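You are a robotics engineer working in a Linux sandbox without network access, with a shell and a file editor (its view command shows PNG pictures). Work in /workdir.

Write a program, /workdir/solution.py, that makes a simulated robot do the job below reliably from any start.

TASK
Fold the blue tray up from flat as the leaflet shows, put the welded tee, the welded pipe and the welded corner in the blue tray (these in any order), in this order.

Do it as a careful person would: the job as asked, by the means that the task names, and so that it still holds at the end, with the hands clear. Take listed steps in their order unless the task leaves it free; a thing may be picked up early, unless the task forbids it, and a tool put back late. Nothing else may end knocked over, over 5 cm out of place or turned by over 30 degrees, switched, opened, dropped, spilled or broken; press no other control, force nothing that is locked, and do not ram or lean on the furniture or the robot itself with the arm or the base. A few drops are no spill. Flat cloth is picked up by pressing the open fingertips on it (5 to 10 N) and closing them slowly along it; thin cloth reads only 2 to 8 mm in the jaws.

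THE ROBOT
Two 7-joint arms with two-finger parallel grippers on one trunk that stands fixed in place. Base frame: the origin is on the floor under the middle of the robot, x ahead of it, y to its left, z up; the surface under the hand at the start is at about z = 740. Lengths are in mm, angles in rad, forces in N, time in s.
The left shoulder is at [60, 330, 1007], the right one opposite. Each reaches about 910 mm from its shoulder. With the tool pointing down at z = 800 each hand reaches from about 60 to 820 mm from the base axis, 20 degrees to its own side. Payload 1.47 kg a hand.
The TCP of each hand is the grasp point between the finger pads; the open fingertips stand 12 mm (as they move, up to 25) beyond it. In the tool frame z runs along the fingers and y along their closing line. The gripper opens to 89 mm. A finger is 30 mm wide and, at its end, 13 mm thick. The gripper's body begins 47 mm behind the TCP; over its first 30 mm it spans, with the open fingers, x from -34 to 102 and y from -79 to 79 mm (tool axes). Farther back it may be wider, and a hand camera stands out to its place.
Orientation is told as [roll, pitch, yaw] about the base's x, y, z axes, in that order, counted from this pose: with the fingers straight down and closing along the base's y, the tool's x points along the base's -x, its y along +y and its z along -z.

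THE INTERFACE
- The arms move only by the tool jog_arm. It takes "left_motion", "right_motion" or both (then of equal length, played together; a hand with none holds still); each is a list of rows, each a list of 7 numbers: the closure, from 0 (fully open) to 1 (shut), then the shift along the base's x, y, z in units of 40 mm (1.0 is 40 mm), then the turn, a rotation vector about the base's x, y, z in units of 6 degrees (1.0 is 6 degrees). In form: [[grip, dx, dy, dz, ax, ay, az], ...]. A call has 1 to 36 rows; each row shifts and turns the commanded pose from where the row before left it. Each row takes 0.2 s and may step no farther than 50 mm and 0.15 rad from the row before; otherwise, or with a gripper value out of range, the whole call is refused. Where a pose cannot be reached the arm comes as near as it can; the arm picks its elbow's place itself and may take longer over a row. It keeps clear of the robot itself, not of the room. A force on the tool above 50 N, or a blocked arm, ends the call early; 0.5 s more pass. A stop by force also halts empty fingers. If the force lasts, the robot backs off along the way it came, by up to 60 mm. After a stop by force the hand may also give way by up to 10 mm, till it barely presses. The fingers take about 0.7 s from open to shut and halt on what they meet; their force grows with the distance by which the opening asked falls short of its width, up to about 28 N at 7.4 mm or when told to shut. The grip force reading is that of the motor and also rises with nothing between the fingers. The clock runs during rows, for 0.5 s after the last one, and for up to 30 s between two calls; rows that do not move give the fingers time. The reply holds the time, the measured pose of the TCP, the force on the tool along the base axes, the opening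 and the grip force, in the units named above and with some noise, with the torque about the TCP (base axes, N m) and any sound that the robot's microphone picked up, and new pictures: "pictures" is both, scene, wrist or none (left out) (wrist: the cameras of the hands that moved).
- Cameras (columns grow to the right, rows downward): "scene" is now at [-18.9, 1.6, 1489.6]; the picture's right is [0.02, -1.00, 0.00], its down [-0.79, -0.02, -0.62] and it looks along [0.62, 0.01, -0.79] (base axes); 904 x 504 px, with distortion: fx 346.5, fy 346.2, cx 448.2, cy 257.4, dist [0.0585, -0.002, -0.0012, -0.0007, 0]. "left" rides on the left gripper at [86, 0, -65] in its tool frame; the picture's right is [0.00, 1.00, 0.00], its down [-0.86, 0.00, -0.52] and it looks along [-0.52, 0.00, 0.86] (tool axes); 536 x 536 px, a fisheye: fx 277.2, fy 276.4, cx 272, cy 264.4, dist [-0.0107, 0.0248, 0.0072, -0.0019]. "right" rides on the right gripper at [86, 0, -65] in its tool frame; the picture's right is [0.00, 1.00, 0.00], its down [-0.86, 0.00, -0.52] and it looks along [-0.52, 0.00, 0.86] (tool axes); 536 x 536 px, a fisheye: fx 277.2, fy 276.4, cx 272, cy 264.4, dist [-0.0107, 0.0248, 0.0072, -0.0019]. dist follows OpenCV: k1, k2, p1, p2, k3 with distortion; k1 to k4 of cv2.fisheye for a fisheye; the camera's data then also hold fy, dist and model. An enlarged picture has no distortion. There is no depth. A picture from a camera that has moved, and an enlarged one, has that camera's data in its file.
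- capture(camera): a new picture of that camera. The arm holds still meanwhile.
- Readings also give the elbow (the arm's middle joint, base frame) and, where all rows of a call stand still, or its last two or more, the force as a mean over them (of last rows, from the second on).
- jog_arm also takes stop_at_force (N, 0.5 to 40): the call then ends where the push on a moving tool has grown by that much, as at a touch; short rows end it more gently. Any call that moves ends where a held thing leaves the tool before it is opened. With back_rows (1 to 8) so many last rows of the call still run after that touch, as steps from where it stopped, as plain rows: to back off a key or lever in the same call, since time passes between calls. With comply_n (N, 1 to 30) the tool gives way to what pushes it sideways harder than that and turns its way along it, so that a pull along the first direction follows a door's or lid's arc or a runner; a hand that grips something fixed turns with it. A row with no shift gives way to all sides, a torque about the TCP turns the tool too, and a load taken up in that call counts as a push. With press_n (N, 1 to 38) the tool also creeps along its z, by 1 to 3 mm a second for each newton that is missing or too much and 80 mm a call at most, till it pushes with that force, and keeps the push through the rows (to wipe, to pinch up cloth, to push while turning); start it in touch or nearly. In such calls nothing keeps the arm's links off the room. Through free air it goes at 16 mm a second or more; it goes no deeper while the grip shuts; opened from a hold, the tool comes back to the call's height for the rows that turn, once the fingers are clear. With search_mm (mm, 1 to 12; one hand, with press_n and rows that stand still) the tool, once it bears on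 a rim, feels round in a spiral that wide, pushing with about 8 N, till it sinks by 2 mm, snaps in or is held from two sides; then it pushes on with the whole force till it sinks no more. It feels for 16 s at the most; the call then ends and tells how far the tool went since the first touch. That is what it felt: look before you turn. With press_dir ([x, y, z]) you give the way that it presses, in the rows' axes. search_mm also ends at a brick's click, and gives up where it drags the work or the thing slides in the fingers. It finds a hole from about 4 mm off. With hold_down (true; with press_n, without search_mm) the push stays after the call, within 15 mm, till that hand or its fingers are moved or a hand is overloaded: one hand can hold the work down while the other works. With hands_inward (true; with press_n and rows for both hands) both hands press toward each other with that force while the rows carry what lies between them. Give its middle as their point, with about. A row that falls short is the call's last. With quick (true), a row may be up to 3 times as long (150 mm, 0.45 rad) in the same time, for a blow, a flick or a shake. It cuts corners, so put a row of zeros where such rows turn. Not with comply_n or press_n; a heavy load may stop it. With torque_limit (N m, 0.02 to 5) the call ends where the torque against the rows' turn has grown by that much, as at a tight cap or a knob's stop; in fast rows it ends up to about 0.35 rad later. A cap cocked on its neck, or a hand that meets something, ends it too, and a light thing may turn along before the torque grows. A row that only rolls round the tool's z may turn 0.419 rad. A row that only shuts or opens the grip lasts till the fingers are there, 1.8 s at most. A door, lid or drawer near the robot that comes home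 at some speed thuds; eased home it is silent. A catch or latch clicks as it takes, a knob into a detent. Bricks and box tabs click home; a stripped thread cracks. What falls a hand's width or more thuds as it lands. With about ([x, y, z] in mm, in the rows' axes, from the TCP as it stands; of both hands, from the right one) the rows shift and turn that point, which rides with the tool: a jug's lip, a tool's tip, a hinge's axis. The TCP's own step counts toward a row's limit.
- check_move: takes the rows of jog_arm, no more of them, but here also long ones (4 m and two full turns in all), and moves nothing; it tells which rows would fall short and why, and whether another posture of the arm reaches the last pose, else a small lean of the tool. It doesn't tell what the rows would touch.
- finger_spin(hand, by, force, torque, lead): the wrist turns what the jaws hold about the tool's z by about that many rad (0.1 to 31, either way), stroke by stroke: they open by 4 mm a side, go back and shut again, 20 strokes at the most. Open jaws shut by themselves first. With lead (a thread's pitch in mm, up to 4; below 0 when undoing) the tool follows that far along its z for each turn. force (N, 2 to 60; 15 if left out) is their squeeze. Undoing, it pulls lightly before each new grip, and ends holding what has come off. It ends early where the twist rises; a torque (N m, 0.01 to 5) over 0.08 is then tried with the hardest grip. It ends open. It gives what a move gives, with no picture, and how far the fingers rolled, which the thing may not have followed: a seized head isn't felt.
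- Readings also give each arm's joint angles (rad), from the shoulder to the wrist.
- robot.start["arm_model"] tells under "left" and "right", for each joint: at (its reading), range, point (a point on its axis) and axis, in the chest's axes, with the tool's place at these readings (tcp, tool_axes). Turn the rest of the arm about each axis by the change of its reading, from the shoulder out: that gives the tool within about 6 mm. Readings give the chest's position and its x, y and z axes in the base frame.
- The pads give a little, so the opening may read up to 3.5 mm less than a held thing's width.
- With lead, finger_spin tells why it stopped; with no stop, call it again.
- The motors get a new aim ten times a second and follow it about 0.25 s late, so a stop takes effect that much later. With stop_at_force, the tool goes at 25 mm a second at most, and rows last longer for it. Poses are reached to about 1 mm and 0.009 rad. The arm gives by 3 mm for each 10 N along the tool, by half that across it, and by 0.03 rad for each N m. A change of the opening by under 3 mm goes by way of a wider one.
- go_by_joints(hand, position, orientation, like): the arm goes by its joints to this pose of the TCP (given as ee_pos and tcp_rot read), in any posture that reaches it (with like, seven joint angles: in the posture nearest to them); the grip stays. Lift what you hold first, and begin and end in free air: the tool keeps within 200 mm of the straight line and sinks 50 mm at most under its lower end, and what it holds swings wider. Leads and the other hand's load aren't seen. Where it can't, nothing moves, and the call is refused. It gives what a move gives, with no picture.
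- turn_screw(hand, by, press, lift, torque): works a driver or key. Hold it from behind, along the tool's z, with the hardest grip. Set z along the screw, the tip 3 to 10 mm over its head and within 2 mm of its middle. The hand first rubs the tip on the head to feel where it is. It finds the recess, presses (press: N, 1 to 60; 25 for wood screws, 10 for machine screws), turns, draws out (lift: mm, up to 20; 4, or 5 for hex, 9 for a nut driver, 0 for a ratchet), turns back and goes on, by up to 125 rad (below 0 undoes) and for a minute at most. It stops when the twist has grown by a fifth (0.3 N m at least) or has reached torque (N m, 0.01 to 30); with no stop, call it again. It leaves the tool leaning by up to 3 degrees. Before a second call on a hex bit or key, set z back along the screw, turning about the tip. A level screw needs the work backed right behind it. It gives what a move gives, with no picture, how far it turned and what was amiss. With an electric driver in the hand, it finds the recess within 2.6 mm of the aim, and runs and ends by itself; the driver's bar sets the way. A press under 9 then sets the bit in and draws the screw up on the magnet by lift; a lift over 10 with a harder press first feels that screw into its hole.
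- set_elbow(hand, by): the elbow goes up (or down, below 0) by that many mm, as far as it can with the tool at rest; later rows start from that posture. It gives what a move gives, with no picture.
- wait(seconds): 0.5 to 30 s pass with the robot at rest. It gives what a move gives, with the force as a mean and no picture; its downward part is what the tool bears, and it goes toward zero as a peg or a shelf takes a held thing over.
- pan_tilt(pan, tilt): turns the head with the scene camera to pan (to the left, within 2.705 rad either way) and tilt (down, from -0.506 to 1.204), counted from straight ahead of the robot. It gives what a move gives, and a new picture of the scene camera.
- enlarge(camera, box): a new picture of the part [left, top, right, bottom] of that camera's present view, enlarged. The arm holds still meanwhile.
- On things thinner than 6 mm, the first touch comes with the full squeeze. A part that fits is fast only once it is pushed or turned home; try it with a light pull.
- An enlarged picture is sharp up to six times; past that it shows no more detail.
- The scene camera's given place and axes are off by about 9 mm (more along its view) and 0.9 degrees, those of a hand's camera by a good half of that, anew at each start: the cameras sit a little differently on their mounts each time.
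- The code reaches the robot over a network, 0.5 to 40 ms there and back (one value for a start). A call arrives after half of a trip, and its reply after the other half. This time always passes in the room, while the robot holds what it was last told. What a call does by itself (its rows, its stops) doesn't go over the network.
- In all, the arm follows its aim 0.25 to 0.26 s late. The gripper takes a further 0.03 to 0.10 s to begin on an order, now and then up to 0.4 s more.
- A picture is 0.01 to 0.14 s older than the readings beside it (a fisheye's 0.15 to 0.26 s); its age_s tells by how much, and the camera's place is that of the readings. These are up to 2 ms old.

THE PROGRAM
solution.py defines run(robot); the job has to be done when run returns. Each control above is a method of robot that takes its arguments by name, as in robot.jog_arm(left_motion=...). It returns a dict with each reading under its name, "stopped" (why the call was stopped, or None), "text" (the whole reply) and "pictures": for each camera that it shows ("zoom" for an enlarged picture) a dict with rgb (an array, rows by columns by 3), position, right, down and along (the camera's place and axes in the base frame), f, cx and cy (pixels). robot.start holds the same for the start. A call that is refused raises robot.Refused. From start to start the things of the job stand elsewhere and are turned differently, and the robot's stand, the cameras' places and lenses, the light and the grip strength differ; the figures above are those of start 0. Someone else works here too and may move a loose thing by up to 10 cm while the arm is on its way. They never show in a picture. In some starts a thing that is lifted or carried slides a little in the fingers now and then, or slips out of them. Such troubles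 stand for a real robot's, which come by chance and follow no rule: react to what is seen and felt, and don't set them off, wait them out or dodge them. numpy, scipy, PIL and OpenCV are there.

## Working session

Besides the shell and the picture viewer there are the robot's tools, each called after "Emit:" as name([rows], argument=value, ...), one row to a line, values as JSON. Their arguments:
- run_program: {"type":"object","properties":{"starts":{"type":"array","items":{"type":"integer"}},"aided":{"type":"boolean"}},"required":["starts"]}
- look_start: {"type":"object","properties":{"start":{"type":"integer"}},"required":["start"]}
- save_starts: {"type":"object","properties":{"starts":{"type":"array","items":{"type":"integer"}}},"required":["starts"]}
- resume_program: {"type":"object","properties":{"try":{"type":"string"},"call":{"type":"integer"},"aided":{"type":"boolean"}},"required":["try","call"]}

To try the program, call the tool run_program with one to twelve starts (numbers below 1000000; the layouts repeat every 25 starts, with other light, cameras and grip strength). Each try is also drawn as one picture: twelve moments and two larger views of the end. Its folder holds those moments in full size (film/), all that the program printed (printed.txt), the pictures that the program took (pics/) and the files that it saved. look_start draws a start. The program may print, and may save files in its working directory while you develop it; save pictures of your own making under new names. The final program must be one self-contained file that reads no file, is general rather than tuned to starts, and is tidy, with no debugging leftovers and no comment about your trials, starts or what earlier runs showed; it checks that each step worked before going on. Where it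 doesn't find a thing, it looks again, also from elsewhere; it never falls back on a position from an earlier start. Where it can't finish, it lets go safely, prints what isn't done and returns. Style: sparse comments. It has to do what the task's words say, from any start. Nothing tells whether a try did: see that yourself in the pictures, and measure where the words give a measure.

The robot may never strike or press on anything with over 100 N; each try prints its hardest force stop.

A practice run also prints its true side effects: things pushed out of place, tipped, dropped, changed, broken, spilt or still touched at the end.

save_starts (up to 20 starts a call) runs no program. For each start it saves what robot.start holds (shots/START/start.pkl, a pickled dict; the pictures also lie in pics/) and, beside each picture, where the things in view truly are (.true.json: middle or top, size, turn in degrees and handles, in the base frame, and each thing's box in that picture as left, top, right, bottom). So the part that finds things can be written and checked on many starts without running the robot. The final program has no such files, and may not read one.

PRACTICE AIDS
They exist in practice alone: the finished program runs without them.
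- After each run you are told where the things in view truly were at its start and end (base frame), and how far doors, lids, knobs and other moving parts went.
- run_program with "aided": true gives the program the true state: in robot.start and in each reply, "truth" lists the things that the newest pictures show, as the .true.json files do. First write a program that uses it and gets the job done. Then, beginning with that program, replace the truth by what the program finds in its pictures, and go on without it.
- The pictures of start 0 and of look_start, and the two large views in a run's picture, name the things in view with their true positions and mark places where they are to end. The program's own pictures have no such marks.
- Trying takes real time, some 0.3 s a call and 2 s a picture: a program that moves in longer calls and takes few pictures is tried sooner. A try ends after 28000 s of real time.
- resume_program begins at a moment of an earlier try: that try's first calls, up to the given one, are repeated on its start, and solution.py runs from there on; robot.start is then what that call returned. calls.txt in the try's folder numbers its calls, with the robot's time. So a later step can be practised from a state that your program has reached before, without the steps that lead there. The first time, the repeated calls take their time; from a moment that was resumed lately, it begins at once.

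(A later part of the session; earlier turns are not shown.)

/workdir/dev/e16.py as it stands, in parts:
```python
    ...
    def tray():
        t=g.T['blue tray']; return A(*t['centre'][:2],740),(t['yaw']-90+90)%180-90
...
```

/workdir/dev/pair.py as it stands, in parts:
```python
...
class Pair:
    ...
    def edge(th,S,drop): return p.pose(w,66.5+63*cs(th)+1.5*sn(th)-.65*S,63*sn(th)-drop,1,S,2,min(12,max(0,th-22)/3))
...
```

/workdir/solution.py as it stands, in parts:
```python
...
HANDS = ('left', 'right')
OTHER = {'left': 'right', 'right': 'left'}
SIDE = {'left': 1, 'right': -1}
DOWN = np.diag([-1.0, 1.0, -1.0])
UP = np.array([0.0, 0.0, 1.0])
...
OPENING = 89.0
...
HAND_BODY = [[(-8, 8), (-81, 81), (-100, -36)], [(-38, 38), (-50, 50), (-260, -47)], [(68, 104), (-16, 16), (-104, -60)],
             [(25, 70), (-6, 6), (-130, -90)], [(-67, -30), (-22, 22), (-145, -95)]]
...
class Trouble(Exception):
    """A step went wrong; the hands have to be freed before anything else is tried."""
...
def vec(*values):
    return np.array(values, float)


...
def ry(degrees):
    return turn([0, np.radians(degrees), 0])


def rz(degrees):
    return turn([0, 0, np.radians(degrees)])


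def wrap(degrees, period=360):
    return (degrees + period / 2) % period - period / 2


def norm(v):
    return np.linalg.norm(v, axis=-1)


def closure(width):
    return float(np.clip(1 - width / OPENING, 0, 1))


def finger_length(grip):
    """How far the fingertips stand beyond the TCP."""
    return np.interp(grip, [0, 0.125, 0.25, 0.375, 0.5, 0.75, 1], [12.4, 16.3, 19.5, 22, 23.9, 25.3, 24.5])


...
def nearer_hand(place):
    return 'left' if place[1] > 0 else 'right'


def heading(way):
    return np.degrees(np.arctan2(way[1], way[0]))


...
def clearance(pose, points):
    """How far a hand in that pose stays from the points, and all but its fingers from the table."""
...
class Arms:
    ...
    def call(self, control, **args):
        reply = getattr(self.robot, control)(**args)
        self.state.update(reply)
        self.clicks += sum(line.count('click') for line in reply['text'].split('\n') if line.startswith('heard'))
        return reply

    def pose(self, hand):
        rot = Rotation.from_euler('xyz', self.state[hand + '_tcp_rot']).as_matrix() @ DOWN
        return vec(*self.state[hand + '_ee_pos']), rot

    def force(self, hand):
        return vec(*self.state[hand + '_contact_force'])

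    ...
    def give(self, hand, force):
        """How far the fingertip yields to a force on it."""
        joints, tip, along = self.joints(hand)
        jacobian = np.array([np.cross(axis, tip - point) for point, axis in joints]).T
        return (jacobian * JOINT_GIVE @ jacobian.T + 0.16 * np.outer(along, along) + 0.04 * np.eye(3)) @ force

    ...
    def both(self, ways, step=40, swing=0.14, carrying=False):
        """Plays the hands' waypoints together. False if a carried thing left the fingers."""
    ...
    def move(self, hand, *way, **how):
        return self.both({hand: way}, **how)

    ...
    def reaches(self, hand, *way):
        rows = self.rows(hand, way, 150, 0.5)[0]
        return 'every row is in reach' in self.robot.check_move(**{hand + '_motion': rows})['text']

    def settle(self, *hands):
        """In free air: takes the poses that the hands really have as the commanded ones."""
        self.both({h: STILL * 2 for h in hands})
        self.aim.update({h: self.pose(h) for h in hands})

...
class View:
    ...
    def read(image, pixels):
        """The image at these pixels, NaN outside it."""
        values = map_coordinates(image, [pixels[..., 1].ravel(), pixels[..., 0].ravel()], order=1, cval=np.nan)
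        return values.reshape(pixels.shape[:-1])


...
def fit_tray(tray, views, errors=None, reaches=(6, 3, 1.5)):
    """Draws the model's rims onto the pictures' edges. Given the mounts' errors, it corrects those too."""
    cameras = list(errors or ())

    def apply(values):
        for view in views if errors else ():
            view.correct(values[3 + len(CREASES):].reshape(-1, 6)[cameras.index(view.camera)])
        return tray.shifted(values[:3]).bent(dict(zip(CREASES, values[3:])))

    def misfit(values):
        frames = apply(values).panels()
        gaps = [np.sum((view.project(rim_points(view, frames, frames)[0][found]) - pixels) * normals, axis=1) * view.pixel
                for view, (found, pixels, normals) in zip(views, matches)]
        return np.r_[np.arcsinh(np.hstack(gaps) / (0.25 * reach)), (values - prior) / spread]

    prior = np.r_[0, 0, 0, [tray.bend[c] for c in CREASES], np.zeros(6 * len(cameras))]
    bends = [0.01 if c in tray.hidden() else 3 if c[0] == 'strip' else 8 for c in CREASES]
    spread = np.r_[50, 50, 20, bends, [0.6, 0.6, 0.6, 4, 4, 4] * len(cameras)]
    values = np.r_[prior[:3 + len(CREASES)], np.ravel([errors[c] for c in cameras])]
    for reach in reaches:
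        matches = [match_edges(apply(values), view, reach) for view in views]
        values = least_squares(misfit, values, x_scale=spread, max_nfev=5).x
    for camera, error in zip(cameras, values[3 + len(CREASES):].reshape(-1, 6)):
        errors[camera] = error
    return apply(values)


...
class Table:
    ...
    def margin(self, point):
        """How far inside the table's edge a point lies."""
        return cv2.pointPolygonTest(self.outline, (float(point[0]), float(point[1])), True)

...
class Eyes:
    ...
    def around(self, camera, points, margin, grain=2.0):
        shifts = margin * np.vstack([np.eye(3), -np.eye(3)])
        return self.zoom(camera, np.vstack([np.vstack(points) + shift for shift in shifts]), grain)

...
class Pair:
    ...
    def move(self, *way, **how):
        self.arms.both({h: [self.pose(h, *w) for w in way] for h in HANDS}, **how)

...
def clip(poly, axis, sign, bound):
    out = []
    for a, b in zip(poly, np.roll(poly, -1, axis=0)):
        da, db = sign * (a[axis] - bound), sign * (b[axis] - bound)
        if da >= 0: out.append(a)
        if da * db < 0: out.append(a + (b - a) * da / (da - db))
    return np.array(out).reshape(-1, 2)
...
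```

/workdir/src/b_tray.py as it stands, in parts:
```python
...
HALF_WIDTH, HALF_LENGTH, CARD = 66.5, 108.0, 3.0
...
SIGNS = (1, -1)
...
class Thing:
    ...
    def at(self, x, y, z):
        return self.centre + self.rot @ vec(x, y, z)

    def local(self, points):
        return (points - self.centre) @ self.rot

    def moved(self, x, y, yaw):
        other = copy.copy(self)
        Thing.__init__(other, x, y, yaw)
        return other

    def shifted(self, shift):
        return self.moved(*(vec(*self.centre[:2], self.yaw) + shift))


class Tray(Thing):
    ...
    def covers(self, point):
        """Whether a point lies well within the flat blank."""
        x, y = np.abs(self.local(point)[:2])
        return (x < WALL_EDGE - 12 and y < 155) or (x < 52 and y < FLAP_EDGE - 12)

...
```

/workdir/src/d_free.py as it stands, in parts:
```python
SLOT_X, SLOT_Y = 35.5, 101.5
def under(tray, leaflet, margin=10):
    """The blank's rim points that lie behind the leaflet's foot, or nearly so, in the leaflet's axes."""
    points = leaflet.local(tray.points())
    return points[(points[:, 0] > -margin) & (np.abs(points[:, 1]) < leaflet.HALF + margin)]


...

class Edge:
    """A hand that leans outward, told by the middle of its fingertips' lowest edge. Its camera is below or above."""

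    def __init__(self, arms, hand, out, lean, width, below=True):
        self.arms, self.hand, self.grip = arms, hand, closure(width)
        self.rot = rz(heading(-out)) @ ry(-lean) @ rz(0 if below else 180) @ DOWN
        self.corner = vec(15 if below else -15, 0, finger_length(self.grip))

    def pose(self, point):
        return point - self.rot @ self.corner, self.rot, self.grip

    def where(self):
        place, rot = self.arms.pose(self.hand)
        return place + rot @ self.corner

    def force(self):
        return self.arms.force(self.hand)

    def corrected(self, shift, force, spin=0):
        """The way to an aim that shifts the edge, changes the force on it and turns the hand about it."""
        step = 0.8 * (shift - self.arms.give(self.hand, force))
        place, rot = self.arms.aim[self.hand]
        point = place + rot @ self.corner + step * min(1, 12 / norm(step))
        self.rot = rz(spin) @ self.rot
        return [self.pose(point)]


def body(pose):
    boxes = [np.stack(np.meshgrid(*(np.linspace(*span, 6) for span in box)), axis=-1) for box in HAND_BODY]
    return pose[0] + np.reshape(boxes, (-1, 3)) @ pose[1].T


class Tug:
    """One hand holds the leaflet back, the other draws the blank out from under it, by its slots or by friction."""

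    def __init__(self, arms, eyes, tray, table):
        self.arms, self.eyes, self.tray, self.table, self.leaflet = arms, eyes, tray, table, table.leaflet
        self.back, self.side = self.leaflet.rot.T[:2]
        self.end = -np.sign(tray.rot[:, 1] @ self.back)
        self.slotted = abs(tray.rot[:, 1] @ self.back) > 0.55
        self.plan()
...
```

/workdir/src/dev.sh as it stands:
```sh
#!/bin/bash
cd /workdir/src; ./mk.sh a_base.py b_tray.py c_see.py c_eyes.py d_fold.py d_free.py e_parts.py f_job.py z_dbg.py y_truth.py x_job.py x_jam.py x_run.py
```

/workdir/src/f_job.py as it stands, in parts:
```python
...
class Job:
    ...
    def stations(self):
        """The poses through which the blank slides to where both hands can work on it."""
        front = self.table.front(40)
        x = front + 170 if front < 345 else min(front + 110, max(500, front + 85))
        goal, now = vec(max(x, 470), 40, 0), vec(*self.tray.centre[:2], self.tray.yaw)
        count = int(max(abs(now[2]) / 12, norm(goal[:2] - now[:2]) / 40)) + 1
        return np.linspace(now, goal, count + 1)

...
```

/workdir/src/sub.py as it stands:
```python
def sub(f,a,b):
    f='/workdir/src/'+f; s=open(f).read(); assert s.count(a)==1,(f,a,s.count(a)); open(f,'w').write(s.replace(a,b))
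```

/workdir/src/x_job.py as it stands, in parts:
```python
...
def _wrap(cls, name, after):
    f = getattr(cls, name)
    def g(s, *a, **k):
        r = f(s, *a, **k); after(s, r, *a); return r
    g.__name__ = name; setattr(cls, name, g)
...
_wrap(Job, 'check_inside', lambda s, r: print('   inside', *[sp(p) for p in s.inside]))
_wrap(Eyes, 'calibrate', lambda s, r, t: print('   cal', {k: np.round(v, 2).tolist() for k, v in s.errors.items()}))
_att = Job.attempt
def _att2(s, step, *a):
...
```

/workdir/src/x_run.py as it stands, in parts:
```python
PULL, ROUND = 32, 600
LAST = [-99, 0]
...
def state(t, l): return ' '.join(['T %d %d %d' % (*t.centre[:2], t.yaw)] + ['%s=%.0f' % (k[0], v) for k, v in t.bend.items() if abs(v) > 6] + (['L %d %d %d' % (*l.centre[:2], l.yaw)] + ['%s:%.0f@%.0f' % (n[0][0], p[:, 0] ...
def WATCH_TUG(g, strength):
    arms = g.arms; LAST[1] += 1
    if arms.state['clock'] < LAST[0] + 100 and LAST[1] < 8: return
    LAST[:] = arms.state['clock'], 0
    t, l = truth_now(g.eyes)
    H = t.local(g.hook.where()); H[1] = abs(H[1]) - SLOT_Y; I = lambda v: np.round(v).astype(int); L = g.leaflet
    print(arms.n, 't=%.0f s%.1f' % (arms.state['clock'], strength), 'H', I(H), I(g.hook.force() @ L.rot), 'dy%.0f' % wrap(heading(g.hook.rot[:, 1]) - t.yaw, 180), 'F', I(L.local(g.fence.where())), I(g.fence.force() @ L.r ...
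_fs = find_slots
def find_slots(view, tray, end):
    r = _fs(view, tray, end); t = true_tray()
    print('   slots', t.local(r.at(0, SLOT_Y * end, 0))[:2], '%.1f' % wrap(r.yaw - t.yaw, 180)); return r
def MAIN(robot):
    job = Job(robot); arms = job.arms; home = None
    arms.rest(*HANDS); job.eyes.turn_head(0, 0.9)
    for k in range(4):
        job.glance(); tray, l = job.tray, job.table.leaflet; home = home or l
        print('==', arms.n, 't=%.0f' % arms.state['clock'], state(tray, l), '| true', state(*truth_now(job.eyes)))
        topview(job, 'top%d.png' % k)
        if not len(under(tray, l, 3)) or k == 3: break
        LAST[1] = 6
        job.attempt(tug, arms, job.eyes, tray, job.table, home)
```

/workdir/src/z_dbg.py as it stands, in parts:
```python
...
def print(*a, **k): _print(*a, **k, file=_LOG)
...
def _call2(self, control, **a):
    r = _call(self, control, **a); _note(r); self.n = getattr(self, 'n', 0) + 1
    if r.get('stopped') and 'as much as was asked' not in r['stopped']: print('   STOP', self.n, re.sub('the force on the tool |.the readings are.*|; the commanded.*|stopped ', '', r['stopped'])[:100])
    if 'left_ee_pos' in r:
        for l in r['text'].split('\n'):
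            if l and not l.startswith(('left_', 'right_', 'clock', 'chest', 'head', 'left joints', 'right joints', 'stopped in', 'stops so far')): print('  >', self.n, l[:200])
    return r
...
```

View /workdir/runs/087_start22/film.png

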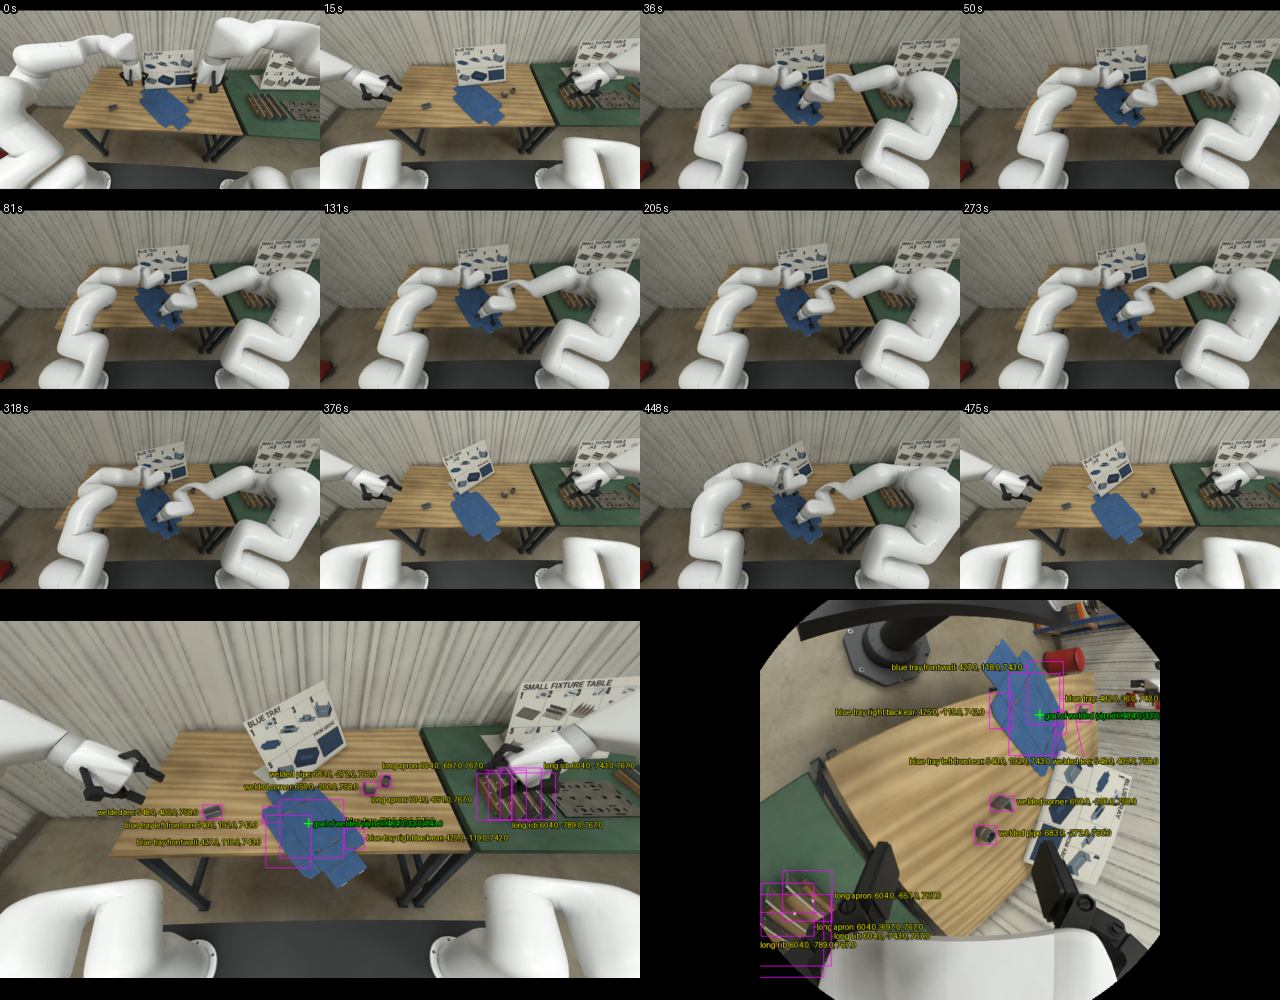

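```bash
cd /workdir/src; cp d_free.py ../dev/d_free_087.py; python3 - <<'E'
s = open('d_free.py').read()
s = s[:s.index('class Edge:')] + '''class Edge:
    """A hand that leans outward, told by the middle of its fingertips' lowest edge. Its camera is below or above."""

    def __init__(self, arms, hand, out, lean, width, below=True):
        self.arms, self.hand, self.grip, self.yaw = arms, hand, closure(width), heading(-out)
        self.tilt = ry(-lean) @ rz(0 if below else 180) @ DOWN
        self.corner = vec(15 if below else -15, 0, finger_length(self.grip))

    def pose(self, point, drawn_back=0):
        rot = rz(self.yaw) @ self.tilt
        return point - rot @ (self.corner + UP * drawn_back), rot, self.grip

    def where(self):
        place, rot = self.arms.pose(self.hand)
        return place + rot @ self.corner

    def force(self):
        return self.arms.force(self.hand)

    def twist(self):
        """The torque about the upright through the edge's middle, in N mm."""
        lever = self.where() - self.arms.pose(self.hand)[0]
        return 1000 * self.arms.state[self.hand + '_torque'][2] - np.cross(lever, self.force())[2]

    def corrected(self, shift, force):
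        """The way to an aim that shifts the edge and changes the force on it."""
        step = 0.8 * (shift - self.arms.give(self.hand, force))
        place, rot = self.arms.aim[self.hand]
        return [self.pose(place + rot @ self.corner + step * min(1, 12 / norm(step)))]


def body(pose):
    boxes = [np.stack(np.meshgrid(*(np.linspace(*span, 6) for span in box)), axis=-1) for box in HAND_BODY]
    return pose[0] + np.reshape(boxes, (-1, 3)) @ pose[1].T


class Tug:
    """One hand holds the leaflet back, the other draws the blank out from under it, by its slots or by friction."""

    def __init__(self, arms, eyes, tray, table, home):
        self.arms, self.eyes, self.tray, self.table, self.home = arms, eyes, tray, table, home
        self.leaflet = table.leaflet
        self.pinch = under(tray, self.leaflet)[:, 1].mean()
        facing = tray.rot[:, 1] @ self.leaflet.rot[:, 0]
        self.end, self.slotted = -np.sign(facing), abs(facing) > 0.55
        self.plan()

    def holds(self):
        """Where the blank may be taken, the best place first."""
        if self.slotted:
            return [self.tray.at(0, SLOT_Y * self.end, CARD)]
        spots = [self.leaflet.at(-x, self.pinch + y, CARD) for x in range(130, 260, 10) for y in range(-100, 101, 10)]
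        return sorted((spot for spot in spots if self.room(spot) > 25),
                      key=lambda spot: 1.5 * abs(self.leaflet.local(spot)[1] - self.pinch) - self.room(spot))

    def room(self, spot):
        """How far both fingers can slide away from the leaflet on the blank."""
        return next(d for d in range(0, 600, 5)
                    if not all(self.tray.covers(spot + self.leaflet.rot @ vec(-d, 40 * s, 0)) for s in SIGNS))

    def post(self, line, drift=0, gap=15, height=8):
        """Where the holding hand stands against the leaflet's foot for a pull along that line."""
        return self.leaflet.at(-gap, np.clip(line - drift + np.clip(self.pinch + drift - line, -15, 15), -140, 140) + drift, height)

    def plan(self):
        arms, back = self.arms, self.leaflet.rot[:, 0]
        out = self.tray.rot[:, 1] * self.end if self.slotted else -back
        for self.spot in self.holds():
            self.line = self.leaflet.local(self.spot)[1]
            first = nearer_hand(400 * out - self.post(self.line))
            for hand in first, OTHER[first]:
                self.hook = Edge(arms, hand, out, 22 if self.slotted else 30, 56)
                self.fence = Edge(arms, OTHER[hand], -back, 35, OPENING, False)
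                if (clearance(self.hook.pose(self.spot), body(self.way_in()[-1])) > 18
                        and arms.reaches(self.fence.hand, *self.way_in(), self.fence.pose(self.post(self.line)))):
                    return
        raise Trouble('the leaflet is out of reach')

    def way_in(self):
        side = SIDE[self.fence.hand]
        return [(vec(540, 330 * side, 960), rz(100 * side) @ DOWN, 0),
                *(self.fence.pose(self.post(self.line, 0, 40, z)) for z in (150, 14))]

    def aside(self, point):
        return self.hook.pose(point + (0, 110 * SIDE[self.hook.hand], 0), 100)

    def sight(self):
        points = [self.tray.at(s * 50, SLOT_Y * self.end, 0) for s in SIGNS]
        before = self.tray
        self.tray = find_slots(self.eyes.around(self.hook.hand, points, 45, 1), self.tray, self.end)
        self.leaflet = self.leaflet.shifted((*(self.tray.centre - before.centre)[:2], 0))
        self.spot = self.tray.at(0, SLOT_Y * self.end, CARD)

    def bear(self, seconds, ways):
        """Moves hands that bear on things and lets their forces settle. False if a jolt ended either early."""
        try:
            self.arms.both(ways, step=4)
        except Trouble:
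            return False
        if self.arms.call('wait', seconds=seconds)['stopped']:
            self.arms.aim.update({hand: self.arms.pose(hand) for hand in ways})
            return False
        return True

    def take_hold(self):
        """Sets the fingertips down, just inside the slots if it is by them."""
        arms, hook = self.arms, self.hook
        arms.move(self.fence.hand, *self.way_in())
        arms.move(hook.hand, self.aside(self.spot), hook.pose(self.spot, 40))
        arms.settle(*HANDS)
        way = [hook.pose(self.spot - arms.give(hook.hand, UP * 10))]
        if self.slotted:
            self.sight()
            for _ in range(2):
                out = self.tray.rot[:, 1] * self.end
                hook.yaw = heading(-out)
                arms.move(hook.hand, hook.pose(self.spot - out * 10 + UP * 14), step=20)
                self.sight()
            way = [hook.pose(self.spot + out * d - arms.give(hook.hand, UP * force - out * pull))
                   for d, force, pull in ((-7, 0, 0), (-7, 7, 0), (4, 9, 8))]
        self.bear(0.5, {hook.hand: way})

    def draw(self):
        """Pulls square to the leaflet, with the hands in line, and steers it toward where it stood at first."""
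        arms, hook, fence = self.arms, self.hook, self.fence
        start = taut = hook.where()
        began, first_yaw, strength = arms.state['clock'], hook.yaw, 0.5
        lever = self.leaflet.at(0, self.pinch, 0) - start
        room, self.line = 90 if self.slotted else self.room(self.spot), self.leaflet.local(start)[1]
        while (arms.state['clock'] < began + ROUND and abs(hook.yaw - first_yaw) < 20 and norm(hook.where() - taut) < 40
               and (start - hook.where()) @ self.leaflet.rot[:, 0] < room and self.table.margin(hook.where()) > 10):
            pull, _, press = hook.force() @ self.leaflet.rot
            drift = self.leaflet.local(hook.where() + rz(hook.yaw - first_yaw) @ lever)[1] - self.pinch
            if -fence.force() @ self.leaflet.rot[:, 0] > 12 * strength:
                taut = hook.where()
                self.line -= np.clip(0.5 * drift, -4, 4)
                homeward = np.clip(self.home.pose() - self.leaflet.pose(), (-2, -3, -0.7), (2, 3, 0.7))
                self.leaflet = self.leaflet.shifted(homeward)
            more = np.clip(strength * (PULL if self.slotted else 25) - pull, -12, 12)
            load = 7 + 0.4 * (pull + more) if self.slotted else min(35, 22 + pull + more)
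            shift, change = vec(0, self.line - self.leaflet.local(hook.where())[1], 0), vec(more, 0, load - press)
            fence.yaw, hook.yaw = self.leaflet.yaw, hook.yaw + np.clip(hook.twist() / 500, -2, 2)
            calm = self.bear(1 if norm(change) > 5 else 12, {
                fence.hand: [fence.pose(self.post(self.line, drift))],
                hook.hand: hook.corrected(self.leaflet.rot @ shift, self.leaflet.rot @ change)})
            strength = min(1, strength + 0.15) if calm else max(0.4, strength - 0.2)
            WATCH_TUG(self, strength, drift)

    def let_go(self):
        arms, hook, fence = self.arms, self.hook, self.fence
        for _ in range(3):
            self.bear(0.5, {edge.hand: edge.corrected(np.zeros(3), UP * 2 - edge.force()) for edge in (hook, fence)})
        arms.both({edge.hand: [edge.pose(edge.where() + UP * 5, 25)] for edge in (hook, fence)}, step=10)
        arms.move(hook.hand, self.aside(hook.where()))
        arms.move(fence.hand, *self.way_in()[1::-1])


def tug(arms, eyes, tray, table, home):
    hands = Tug(arms, eyes, tray, table, home)
    hands.take_hold()
    hands.draw()
    hands.let_go()
'''
open('d_free.py', 'w').write(s)
E
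export PYTHONPATH=/workdir/src; python3 - <<'E'
from sub import sub
sub('b_tray.py', '''    def shifted(self, shift):
        return self.moved(*(vec(*self.centre[:2], self.yaw) + shift))''', '''    def pose(self):
        return vec(*self.centre[:2], self.yaw)

    def shifted(self, shift):
        return self.moved(*(self.pose() + shift))''')
sub('f_job.py', "vec(*self.tray.centre[:2], self.tray.yaw)", "self.tray.pose()")
sub('x_run.py', 'def WATCH_TUG(g, strength):', 'def WATCH_TUG(g, strength, drift):')
sub('x_run.py', "arms.state['clock'] < LAST[0] + 100 and LAST[1] < 8", "arms.state['clock'] < LAST[0] + 120 and LAST[1] < 14")
sub('x_run.py', "'F', I(L.local(g.fence.where())), I(g.fence.force() @ L.rot), state(t, l))", "'F', I((l or L).local(g.fence.where())), I(g.fence.force() @ L.rot), 'e%.0f d%.0f' % (g.fence.twist() / max(3, norm(g.fence.force())), drift), state(t, l))")
sub('x_run.py', "LAST[1] = 6", "LAST[1] = 10")
sub('x_run.py', "print('   slots', t.local(r.at(0, SLOT_Y * end, 0))[:2], '%.1f' % wrap(r.yaw - t.yaw, 180)); return r", "return r")
sub('x_job.py', "_wrap(Eyes, 'calibrate', lambda s, r, t: print('   cal', {k: np.round(v, 2).tolist() for k, v in s.errors.items()}))\n", "")
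sub('z_dbg.py', "if r.get('stopped') and 'as much as was asked' not in r['stopped']: print(", "if r.get('stopped') and 'as much as was asked' not in r['stopped'] and 'left the tool' not in r['stopped']: print(")
sub('z_dbg.py', "'stopped in', ", "'stopped', ")
E
./dev.sh; python3 -c "import ast;ast.parse(open('/workdir/solution.py').read())"
```

```text
(no output)
```

Emit:
run_program(starts=[9,22,0,8], aided=true)

```text
start 9: the program ran to its end; ended at 44 s after 27 calls; force stops 0; side effects: tray is still touched; tray leaflet is still touched; picture: runs/088_start9/film.png
truly, at the start (base frame, mm): blue tray middle [564.0, 167.0, 742.0], turned -134.0 degrees; welded tee middle [512.0, 396.0, 758.0], turned -21.0 degrees; blue tray inside top [566.0, 165.0, 744.0], turned -134.0 degrees; welded pipe middle [649.0, -130.0, 760.0], turned -80.0 degrees; welded corner middle [604.0, -58.0, 758.0], turned -148.0 degrees; blue tray left front ear middle [588.0, 332.0, 742.0], turned to -0.0 degrees (shut 90.0, open 0.0); blue tray right inner wall middle [418.0, 17.0, 742.0], turned to -0.0 degrees (shut 90.0, open 0.0); blue tray front wall middle [493.0, 236.0, 742.0], turned to 0.8 degrees (shut 90.0, open 0.0); blue tray right back ear middle [539.0, 3.0, 745.0], turned to -0.0 degrees (shut 90.0, open 0.0); blue tray right wall top middle [442.0, 42.0, 742.0], turned to -0.0 degrees (shut 90.0, open 0.0); blue tray right outer wall middle [466.0, 67.0, 742.0], turned to 0.1 degrees (shut 90.0, open 0.0); blue tray left outer wall middle [661.0, 268.0, 744.0], turned to 2.7 degrees (shut 90.0, open 0.0); blue tray left wall top middle [685.0, 293.0, 745.0], turned to -0.6 degrees (shut 90.0, open 0.0); blue tray left inner wall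 middle [709.0, 318.0, 746.0], turned to -1.3 degrees (shut 90.0, open 0.0); blue tray right front ear middle [400.0, 138.0, 742.0], turned to 0.4 degrees (shut 90.0, open 0.0); blue tray back wall middle [634.0, 99.0, 745.0], turned to 2.2 degrees (shut 90.0, open 0.0)
truly, at the end (base frame, mm): blue tray middle [564.0, 151.0, 742.0], turned -135.0 degrees; welded tee middle [512.0, 396.0, 758.0], turned -21.0 degrees; blue tray inside top [566.0, 149.0, 743.0], turned -135.0 degrees; welded pipe middle [649.0, -130.0, 760.0], turned -80.0 degrees; welded corner middle [604.0, -58.0, 758.0], turned -148.0 degrees; blue tray right outer wall middle [465.0, 52.0, 742.0], turned to 0.4 degrees (shut 90.0, open 0.0); blue tray left back ear middle [727.0, 179.0, 745.0], turned to 1.0 degrees (shut 90.0, open 0.0); blue tray right wall top middle [440.0, 28.0, 742.0], turned to -0.0 degrees (shut 90.0, open 0.0); blue tray right front ear middle [400.0, 124.0, 742.0], turned to 0.7 degrees (shut 90.0, open 0.0); blue tray right back ear middle [537.0, -12.0, 744.0], turned to 0.5 degrees (shut 90.0, open 0.0); blue tray back wall middle [633.0, 82.0, 744.0], turned to 2.7 degrees (shut 90.0, open 0.0); blue tray right inner wall middle [416.0, 3.0, 742.0], turned to -0.0 degrees (shut 90.0, open 0.0); leaflet middle [845.0, 91.0, 874.0], turned -84.0 degrees; blue tray front wall middle [494.0, 221.0, 742.0], turned to 0.8 degrees (shut 90.0, open 0.0); blue tray left outer wall middle [663.0, 250.0, 744.0], turned to 2.9 degrees (shut 90.0, open 0.0); blue tray left wall top middle [687.0, 275.0, 746.0], turned to 0.2 degrees (shut 90.0, open 0.0)
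truly, parts that move: blue tray left front ear turns from 90 (shut) to 0 (open) degrees: -0 at the start, -0 to -0 on the way, -0 at the end; blue tray right inner wall turns from 90 (shut) to 0 (open) degrees: -0 at the start, -0 to -0 on the way, -0 at the end; blue tray front wall turns from 90 (shut) to 0 (open) degrees: 0.8 at the start, 0.8 to 0.8 on the way, 0.8 at the end; blue tray right back ear turns from 90 (shut) to 0 (open) degrees: -0 at the start, -0 to 0.5 on the way, 0.5 at the end; blue tray right wall top turns from 90 (shut) to 0 (open) degrees: -0 at the start, -0 to -0 on the way, -0 at the end; blue tray right outer wall turns from 90 (shut) to 0 (open) degrees: 0.1 at the start, 0.1 to 0.8 on the way, 0.4 at the end; blue tray left outer wall turns from 90 (shut) to 0 (open) degrees: 2.7 at the start, 1.9 to 2.9 on the way, 2.9 at the end; blue tray left wall top turns from 90 (shut) to 0 (open) degrees: -0.6 at the start, -0.9 to 0.2 on the way, 0.2 at the end

start 22: the program ran to its end; ended at 42 s after 27 calls; force stops 0; side effects: tray is still touched; tray leaflet is still touched; picture: runs/088_start22/film.png
truly, at the start (base frame, mm): blue tray middle [597.0, 22.0, 743.0], turned -138.0 degrees; welded tee middle [548.0, 405.0, 758.0], turned -66.0 degrees; blue tray inside top [599.0, 19.0, 745.0], turned -138.0 degrees; welded pipe middle [683.0, -272.0, 760.0], turned 153.0 degrees; welded corner middle [650.0, -200.0, 758.0], turned -83.0 degrees; blue tray left front ear middle [632.0, 184.0, 741.0], turned to 0.0 degrees (shut 90.0, open 0.0); blue tray front wall middle [531.0, 95.0, 741.0], turned to 1.6 degrees (shut 90.0, open 0.0); blue tray left outer wall middle [700.0, 116.0, 744.0],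 turned to 0.5 degrees (shut 90.0, open 0.0); blue tray left wall top middle [726.0, 139.0, 744.0], turned to 1.0 degrees (shut 90.0, open 0.0); blue tray left inner wall middle [752.0, 162.0, 746.0], turned to 1.0 degrees (shut 90.0, open 0.0); blue tray right front ear middle [432.0, 3.0, 742.0], turned to 0.1 degrees (shut 90.0, open 0.0); blue tray right inner wall middle [441.0, -118.0, 743.0], turned to 0.0 degrees (shut 90.0, open 0.0); blue tray left back ear middle [761.0, 41.0, 746.0], turned to 1.1 degrees (shut 90.0, open 0.0); blue tray right wall top middle [467.0, -95.0, 743.0], turned to 0.0 degrees (shut 90.0, open 0.0); blue tray back wall middle [662.0, -51.0, 746.0], turned to -1.0 degrees (shut 90.0, open 0.0); blue tray right outer wall middle [493.0, -72.0, 743.0], turned to -0.0 degrees (shut 90.0, open 0.0)
truly, at the end (base frame, mm): blue tray middle [580.0, 23.0, 742.0], turned -141.0 degrees; welded tee middle [548.0, 405.0, 758.0], turned -66.0 degrees; blue tray inside top [583.0, 20.0, 744.0], turned -141.0 degrees; welded pipe middle [683.0, -272.0, 760.0], turned 153.0 degrees; welded corner middle [650.0, -200.0, 758.0], turned -83.0 degrees; blue tray left back ear middle [746.0, 33.0, 744.0], turned to 1.5 degrees (shut 90.0, open 0.0); blue tray right outer wall middle [471.0, -64.0, 743.0], turned to 0.7 degrees (shut 90.0, open 0.0); blue tray right wall top middle [444.0, -86.0, 743.0], turned to 0.0 degrees (shut 90.0, open 0.0); blue tray right front ear middle [414.0, 14.0, 742.0], turned to 0.8 degrees (shut 90.0, open 0.0); blue tray right back ear middle [536.0, -137.0, 744.0], turned to 0.5 degrees (shut 90.0, open 0.0); blue tray right inner wall middle [417.0, -108.0, 743.0], turned to 0.0 degrees (shut 90.0, open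 0.0); leaflet middle [873.0, -21.0, 873.0], turned -81.0 degrees; blue tray left outer wall middle [689.0, 111.0, 743.0], turned to 1.3 degrees (shut 90.0, open 0.0); blue tray back wall middle [642.0, -53.0, 744.0], turned to 0.2 degrees (shut 90.0, open 0.0); blue tray front wall middle [519.0, 100.0, 742.0], turned to 1.1 degrees (shut 90.0, open 0.0); blue tray left wall top middle [716.0, 133.0, 744.0], turned to 0.1 degrees (shut 90.0, open 0.0)
truly, parts that move: blue tray left front ear turns from 90 (shut) to 0 (open) degrees: 0 at the start, 0 to 0 on the way, 0 at the end; blue tray front wall turns from 90 (shut) to 0 (open) degrees: 1.6 at the start, 1.1 to 1.6 on the way, 1.1 at the end; blue tray left outer wall turns from 90 (shut) to 0 (open) degrees: 0.5 at the start, 0.5 to 1.3 on the way, 1.3 at the end; blue tray left wall top turns from 90 (shut) to 0 (open) degrees: 1 at the start, -0.1 to 1 on the way, 0.1 at the end; blue tray left inner wall turns from 90 (shut) to 0 (open) degrees: 1 at the start, 0.6 to 1 on the way, 0.6 at the end; blue tray right front ear turns from 90 (shut) to 0 (open) degrees: 0.1 at the start, 0 to 0.8 on the way, 0.8 at the end; blue tray right inner wall turns from 90 (shut) to 0 (open) degrees: 0 at the start, 0 to 0 on the way, 0 at the end; blue tray left back ear turns from 90 (shut) to 0 (open) degrees: 1.1 at the start, 1 to 1.6 on the way, 1.5 at the end

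start 0: the program ran to its end; ended at 39 s after 22 calls; force stops 0; side effects: tray back is still touched; tray leaflet is still touched; picture: runs/088_start0/film.png
truly, at the start (base frame, mm): blue tray middle [618.0, -36.0, 743.0], turned 74.0 degrees; welded tee middle [564.0, 298.0, 758.0], turned 31.0 degrees; blue tray inside top [614.0, -35.0, 744.0], turned 74.0 degrees; welded pipe middle [548.0, -401.0, 760.0], turned -156.0 degrees; welded corner middle [609.0, -439.0, 758.0], turned -97.0 degrees; blue tray right back ear middle [562.0, 120.0, 742.0], turned to 0.4 degrees (shut 90.0, open 0.0); blue tray back wall middle [524.0, -9.0, 742.0], turned to 0.0 degrees (shut 90.0, open 0.0); blue tray right outer wall middle [656.0, 99.0, 742.0], turned to 0.2 degrees (shut 90.0, open 0.0); blue tray right wall top middle [666.0, 133.0, 742.0], turned to 0.0 degrees (shut 90.0, open 0.0); blue tray left back ear middle [488.0, -139.0, 743.0], turned to -0.0 degrees (shut 90.0, open 0.0); blue tray right inner wall middle [675.0, 166.0, 742.0], turned to 0.0 degrees (shut 90.0, open 0.0); blue tray left inner wall middle [561.0, -237.0, 744.0], turned to -0.0 degrees (shut 90.0, open 0.0); blue tray left outer wall middle [580.0, -171.0, 744.0], turned to -0.3 degrees (shut 90.0, open 0.0); blue tray right front ear middle [748.0, 68.0, 743.0], turned to 1.5 degrees (shut 90.0, open 0.0); blue tray left wall top middle [571.0, -204.0, 744.0], turned to -0.0 degrees (shut 90.0, open 0.0); blue tray front wall middle [713.0, -62.0, 743.0], turned to 0.3 degrees (shut 90.0, open 0.0)
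truly, at the end (base frame, mm): blue tray middle [619.0, -35.0, 742.0], turned 74.0 degrees; welded tee middle [564.0, 298.0, 758.0], turned 31.0 degrees; blue tray inside top [616.0, -34.0, 744.0], turned 74.0 degrees; welded pipe middle [548.0, -401.0, 760.0], turned -156.0 degrees; welded corner middle [609.0, -439.0, 758.0], turned -97.0 degrees; blue tray right front ear middle [750.0, 68.0, 744.0], turned to 1.2 degrees (shut 90.0, open 0.0); blue tray back wall middle [525.0, -8.0, 741.0], turned to 0.8 degrees (shut 90.0, open 0.0); blue tray right back ear middle [564.0, 121.0, 742.0], turned to 0.4 degrees (shut 90.0, open 0.0); blue tray front wall middle [714.0, -62.0, 744.0], turned to -0.1 degrees (shut 90.0, open 0.0); blue tray right outer wall middle [658.0, 100.0, 743.0], turned to 0.4 degrees (shut 90.0, open 0.0); blue tray right wall top middle [668.0, 133.0, 743.0], turned to 0.0 degrees (shut 90.0, open 0.0); blue tray right inner wall middle [677.0, 166.0, 743.0], turned to 0.0 degrees (shut 90.0, open 0.0); leaflet middle [851.0, -96.0, 873.0], turned -90.0 degrees; blue tray left back ear middle [489.0, -138.0, 742.0], turned to 0.0 degrees (shut 90.0, open 0.0); blue tray left outer wall middle [581.0, -170.0, 742.0], turned to 0.0 degrees (shut 90.0, open 0.0); blue tray left front ear middle [675.0, -191.0, 744.0], turned to -0.0 degrees (shut 90.0, open 0.0)
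truly, parts that move: blue tray right back ear turns from 90 (shut) to 0 (open) degrees: 0.4 at the start, 0.4 to 0.4 on the way, 0.4 at the end; blue tray back wall turns from 90 (shut) to 0 (open) degrees: 0 at the start, 0 to 0.8 on the way, 0.8 at the end; blue tray right outer wall turns from 90 (shut) to 0 (open) degrees: 0.2 at the start, 0.2 to 0.4 on the way, 0.4 at the end; blue tray right wall top turns from 90 (shut) to 0 (open) degrees: 0 at the start, 0 to 0 on the way, 0 at the end; blue tray left back ear turns from 90 (shut) to 0 (open) degrees: -0 at the start, -0 to -0 on the way, 0 at the end; blue tray right inner wall turns from 90 (shut) to 0 (open) degrees: 0 at the start, 0 to 0 on the way, 0 at the end; blue tray left inner wall turns from 90 (shut) to 0 (open) degrees: -0 at the start, -0 to -0 on the way, -0 at the end; blue tray left outer wall turns from 90 (shut) to 0 (open) degrees: -0.3 at the start, -0.3 to -0 on the way, 0 at the end

start 8: the program ran to its end; ended at 40 s after 26 calls; force stops 0; side effects: tray is still touched; tray leaflet is still touched; picture: runs/088_start8/film.png
truly, at the start (base frame, mm): blue tray middle [591.0, 93.0, 747.0], turned 152.0 degrees; welded tee middle [625.0, 297.0, 758.0], turned -92.0 degrees; blue tray inside top [589.0, 89.0, 748.0], turned 152.0 degrees; welded pipe middle [433.0, -477.0, 760.0], turned 106.0 degrees; welded corner middle [765.0, -255.0, 758.0], turned 69.0 degrees; blue tray right wall top middle [436.0, 174.0, 753.0], turned to -0.1 degrees (shut 90.0, open 0.0); blue tray right inner wall middle [406.0, 190.0, 754.0], turned to -0.0 degrees (shut 90.0, open 0.0); blue tray right outer wall middle [467.0, 157.0, 752.0], turned to -0.5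 degrees (shut 90.0, open 0.0); blue tray right back ear middle [426.0, 69.0, 751.0], turned to 0.1 degrees (shut 90.0, open 0.0); blue tray right front ear middle [516.0, 241.0, 752.0], turned to -0.2 degrees (shut 90.0, open 0.0); blue tray back wall middle [545.0, 6.0, 746.0], turned to 0.5 degrees (shut 90.0, open 0.0); blue tray front wall middle [636.0, 180.0, 747.0], turned to -1.7 degrees (shut 90.0, open 0.0); blue tray left back ear middle [665.0, -56.0, 742.0], turned to 2.0 degrees (shut 90.0, open 0.0)
truly, at the end (base frame, mm): blue tray middle [558.0, 97.0, 742.0], turned 154.0 degrees; welded tee middle [625.0, 297.0, 758.0], turned -92.0 degrees; blue tray inside top [556.0, 93.0, 744.0], turned 154.0 degrees; welded pipe middle [433.0, -477.0, 760.0], turned 106.0 degrees; welded corner middle [765.0, -255.0, 758.0], turned 69.0 degrees; blue tray left front ear middle [722.0, 125.0, 743.0], turned to 0.1 degrees (shut 90.0, open 0.0); blue tray right outer wall middle [432.0, 158.0, 742.0], turned to 0.9 degrees (shut 90.0, open 0.0); blue tray right wall top middle [401.0, 174.0, 743.0], turned to -0.2 degrees (shut 90.0, open 0.0); blue tray right back ear middle [394.0, 69.0, 742.0], turned to 0.7 degrees (shut 90.0, open 0.0); blue tray left outer wall middle [684.0, 36.0, 743.0], turned to 0.7 degrees (shut 90.0, open 0.0); blue tray right front ear middle [479.0, 243.0, 742.0], turned to 0.3 degrees (shut 90.0, open 0.0); blue tray right inner wall middle [370.0, 189.0, 743.0], turned to -0.0 degrees (shut 90.0, open 0.0); blue tray left wall top middle [715.0, 20.0, 744.0], turned to -0.3 degrees (shut 90.0, open 0.0); blue tray front wall middle [601.0, 185.0, 742.0], turned to -1.5 degrees (shut 90.0, open 0.0); blue tray left inner wall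 middle [746.0, 5.0, 744.0], turned to 0.4 degrees (shut 90.0, open 0.0); blue tray back wall middle [515.0, 9.0, 742.0], turned to 0.7 degrees (shut 90.0, open 0.0)
truly, parts that move: blue tray right wall top turns from 90 (shut) to 0 (open) degrees: -0.1 at the start, -0.2 to -0.1 on the way, -0.2 at the end; blue tray right inner wall turns from 90 (shut) to 0 (open) degrees: -0 at the start, -0 to -0 on the way, -0 at the end; blue tray right outer wall turns from 90 (shut) to 0 (open) degrees: -0.5 at the start, -0.7 to 0.9 on the way, 0.9 at the end; blue tray right back ear turns from 90 (shut) to 0 (open) degrees: 0.1 at the start, 0 to 0.7 on the way, 0.7 at the end; blue tray right front ear turns from 90 (shut) to 0 (open) degrees: -0.2 at the start, -0.2 to 0.3 on the way, 0.3 at the end; blue tray back wall turns from 90 (shut) to 0 (open) degrees: 0.5 at the start, 0.5 to 0.7 on the way, 0.7 at the end; blue tray front wall turns from 90 (shut) to 0 (open) degrees: -1.7 at the start, -1.8 to -1.5 on the way, -1.5 at the end; blue tray left back ear turns from 90 (shut) to 0 (open) degrees: 2 at the start, 1.6 to 2.1 on the way, 1.6 at the end
```

```bash
cd /workdir; for s in 9 0; do echo "--- $s"; cut -c1-170 runs/088_start$s/log.txt | tail -8; done; tail -3 runs/088_start22/log.txt;  tail -3 runs/088_start8/log.txt
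```

```text
--- 9
  File "solution.py", line 1257, in draw
    WATCH_TUG(self, strength, drift)
    ~~~~~~~~~^^^^^^^^^^^^^^^^^^^^^^^
  File "solution.py", line 1745, in WATCH_TUG
    print(arms.n, 't=%.0f s%.1f' % (arms.state['clock'], strength), 'H', I(H), I(g.hook.force() @ L.rot), 'dy%.0f' % wrap(heading(g.hook.rot[:, 1]) - t.yaw, 180), 'F', I(
                                                                                                                                  ^^^^^^^^^^
AttributeError: 'Edge' object has no attribute 'rot'

--- 0
  File "solution.py", line 1257, in draw
    WATCH_TUG(self, strength, drift)
    ~~~~~~~~~^^^^^^^^^^^^^^^^^^^^^^^
  File "solution.py", line 1745, in WATCH_TUG
    print(arms.n, 't=%.0f s%.1f' % (arms.state['clock'], strength), 'H', I(H), I(g.hook.force() @ L.rot), 'dy%.0f' % wrap(heading(g.hook.rot[:, 1]) - t.yaw, 180), 'F', I(
                                                                                                                                  ^^^^^^^^^^
AttributeError: 'Edge' object has no attribute 'rot'

                                                                                                                                  ^^^^^^^^^^
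AttributeError: 'Edge' object has no attribute 'rot'

                                                                                                                                  ^^^^^^^^^^
AttributeError: 'Edge' object has no attribute 'rot'
```

```bash
cd /workdir/src; sed -i "s/wrap(heading(g.hook.rot\[:, 1\]) - t.yaw, 180)/wrap(g.hook.yaw + 90 * g.slotted - t.yaw, 180)/" x_run.py; ./dev.sh
cat > ../dev/mock.py <<'E'
"""No physics: replays recorded pictures and follows the rows, to catch Python errors."""
import sys, os, pickle, numpy as np, cv2
from scipy.spatial.transform import Rotation as R
os.makedirs('/tmp/mock', exist_ok=True); os.chdir('/tmp/mock')
recs = []
with open('/workdir/runs/%s/rec.pkl' % sys.argv[1], 'rb') as f:
    while True:
        try: recs.append(pickle.load(f))
        except EOFError: break
layout = int(sys.argv[1].split('start')[1]) % 25
start = pickle.load(open('/workdir/shots/%d/start.pkl' % (layout if layout < 12 else 0), 'rb'))
class Robot:
    class Refused(Exception): pass
    def __init__(s): s.start = start; s.s = {k: v for k, v in start.items() if k != 'pictures'}; s.k = 0; s.calls = 0
    def reply(s, dt, **k):
        s.calls += 1
        if s.calls > int(sys.argv[2]): raise SystemExit('enough')
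        s.s['clock'] += dt
        for h in ('left', 'right'): s.s[h + '_contact_force'] = [np.random.randn() * 20, 0, 15] if s.s[h + '_ee_pos'][2] < 800 else [0, 0, 0]
        return {**s.s, 'stopped': None, 'text': '', 'pictures': {}, 'truth': list(recs[0]['truth'].values()), **k}
    def jog_arm(s, **a):
        for h in ('left', 'right'):
            for r in a.get(h + '_motion', []):
                assert np.all(np.isfinite(r)) and np.linalg.norm(r[1:4]) < 1.26, r
                s.s[h + '_ee_pos'] = list(np.array(s.s[h + '_ee_pos']) + 40 * np.array(r[1:4]))
                s.s[h + '_tcp_rot'] = list((R.from_rotvec(np.radians(6) * np.array(r[4:])) * R.from_euler('xyz', s.s[h + '_tcp_rot'])).as_euler('xyz'))
        return s.reply(1)
    def go_by_joints(s, hand, position, orientation, like): s.s[hand + '_ee_pos'], s.s[hand + '_tcp_rot'] = position, orientation; return s.reply(2)
    def wait(s, seconds): return s.reply(seconds)
    def check_move(s, **a): return {'text': 'every row is in reach'}
    def pan_tilt(s, **a): return s.reply(1, pictures={'scene': start['pictures']['scene']})
    def capture(s, camera): return s.reply(0)
    def enlarge(s, camera, box):
        for _ in recs:
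            r = recs[s.k % len(recs)]; s.k += 1
            if camera in r['pics']: p = r['pics'][camera]; return s.reply(0, pictures={'zoom': {**p, 'rgb': cv2.imdecode(p['rgb'], 1)}})
g = {}; exec(compile(open('/workdir/solution.py').read(), 'solution.py', 'exec'), g)
try: g['run'](Robot())
except SystemExit: pass
print(*[l[:150] for l in open('log.txt').read().split('\n')[-int(sys.argv[3]):]], sep='\n')
E
python3 ../dev/mock.py 088_start9 130 6; python3 ../dev/mock.py 088_start0 130 6
```

```text
30 t=22 s1.0 H [ -4  26 -10] [ 5  0 15] dy-0 F [-15  24   8] [ 3  0 15] e1 d3 T 564 167 -44
58 t=50 s1.0 H [-42  59 -32] [ 8 -1 15] dy-1 F [-15  24   8] [-8  1 15] e1 d-0 T 564 167 -44
== 92 t=80 T 562 163 -44 ear=-17 L 750 97 5 e:16@94 i:38@192 | true T 564 167 -44
>> 93 tug
111 t=106 s1.0 H [-1 22 -5] [-4  0 15] dy0 F [-15  23   8] [-6  0 15] e1 d2 T 564 167 -44

>> 56 tug
69 t=58 s1.0 H [-100  -54  -32] [-6  0 15] dy16 F [-15 120   8] [ 0  0 15] e-0 d1 T 618 -36 -16
== 99 t=84 T 614 -26 -15 ear=-21 L 749 -85 0 w:17@107 e:21@157 | true T 618 -36 -16
>> 100 tug
113 t=96 s1.0 H [-104  -57  -20] [-17   0  15] dy15 F [-15 119   8] [31  0 15] e0 d1 T 618 -36 -16
```

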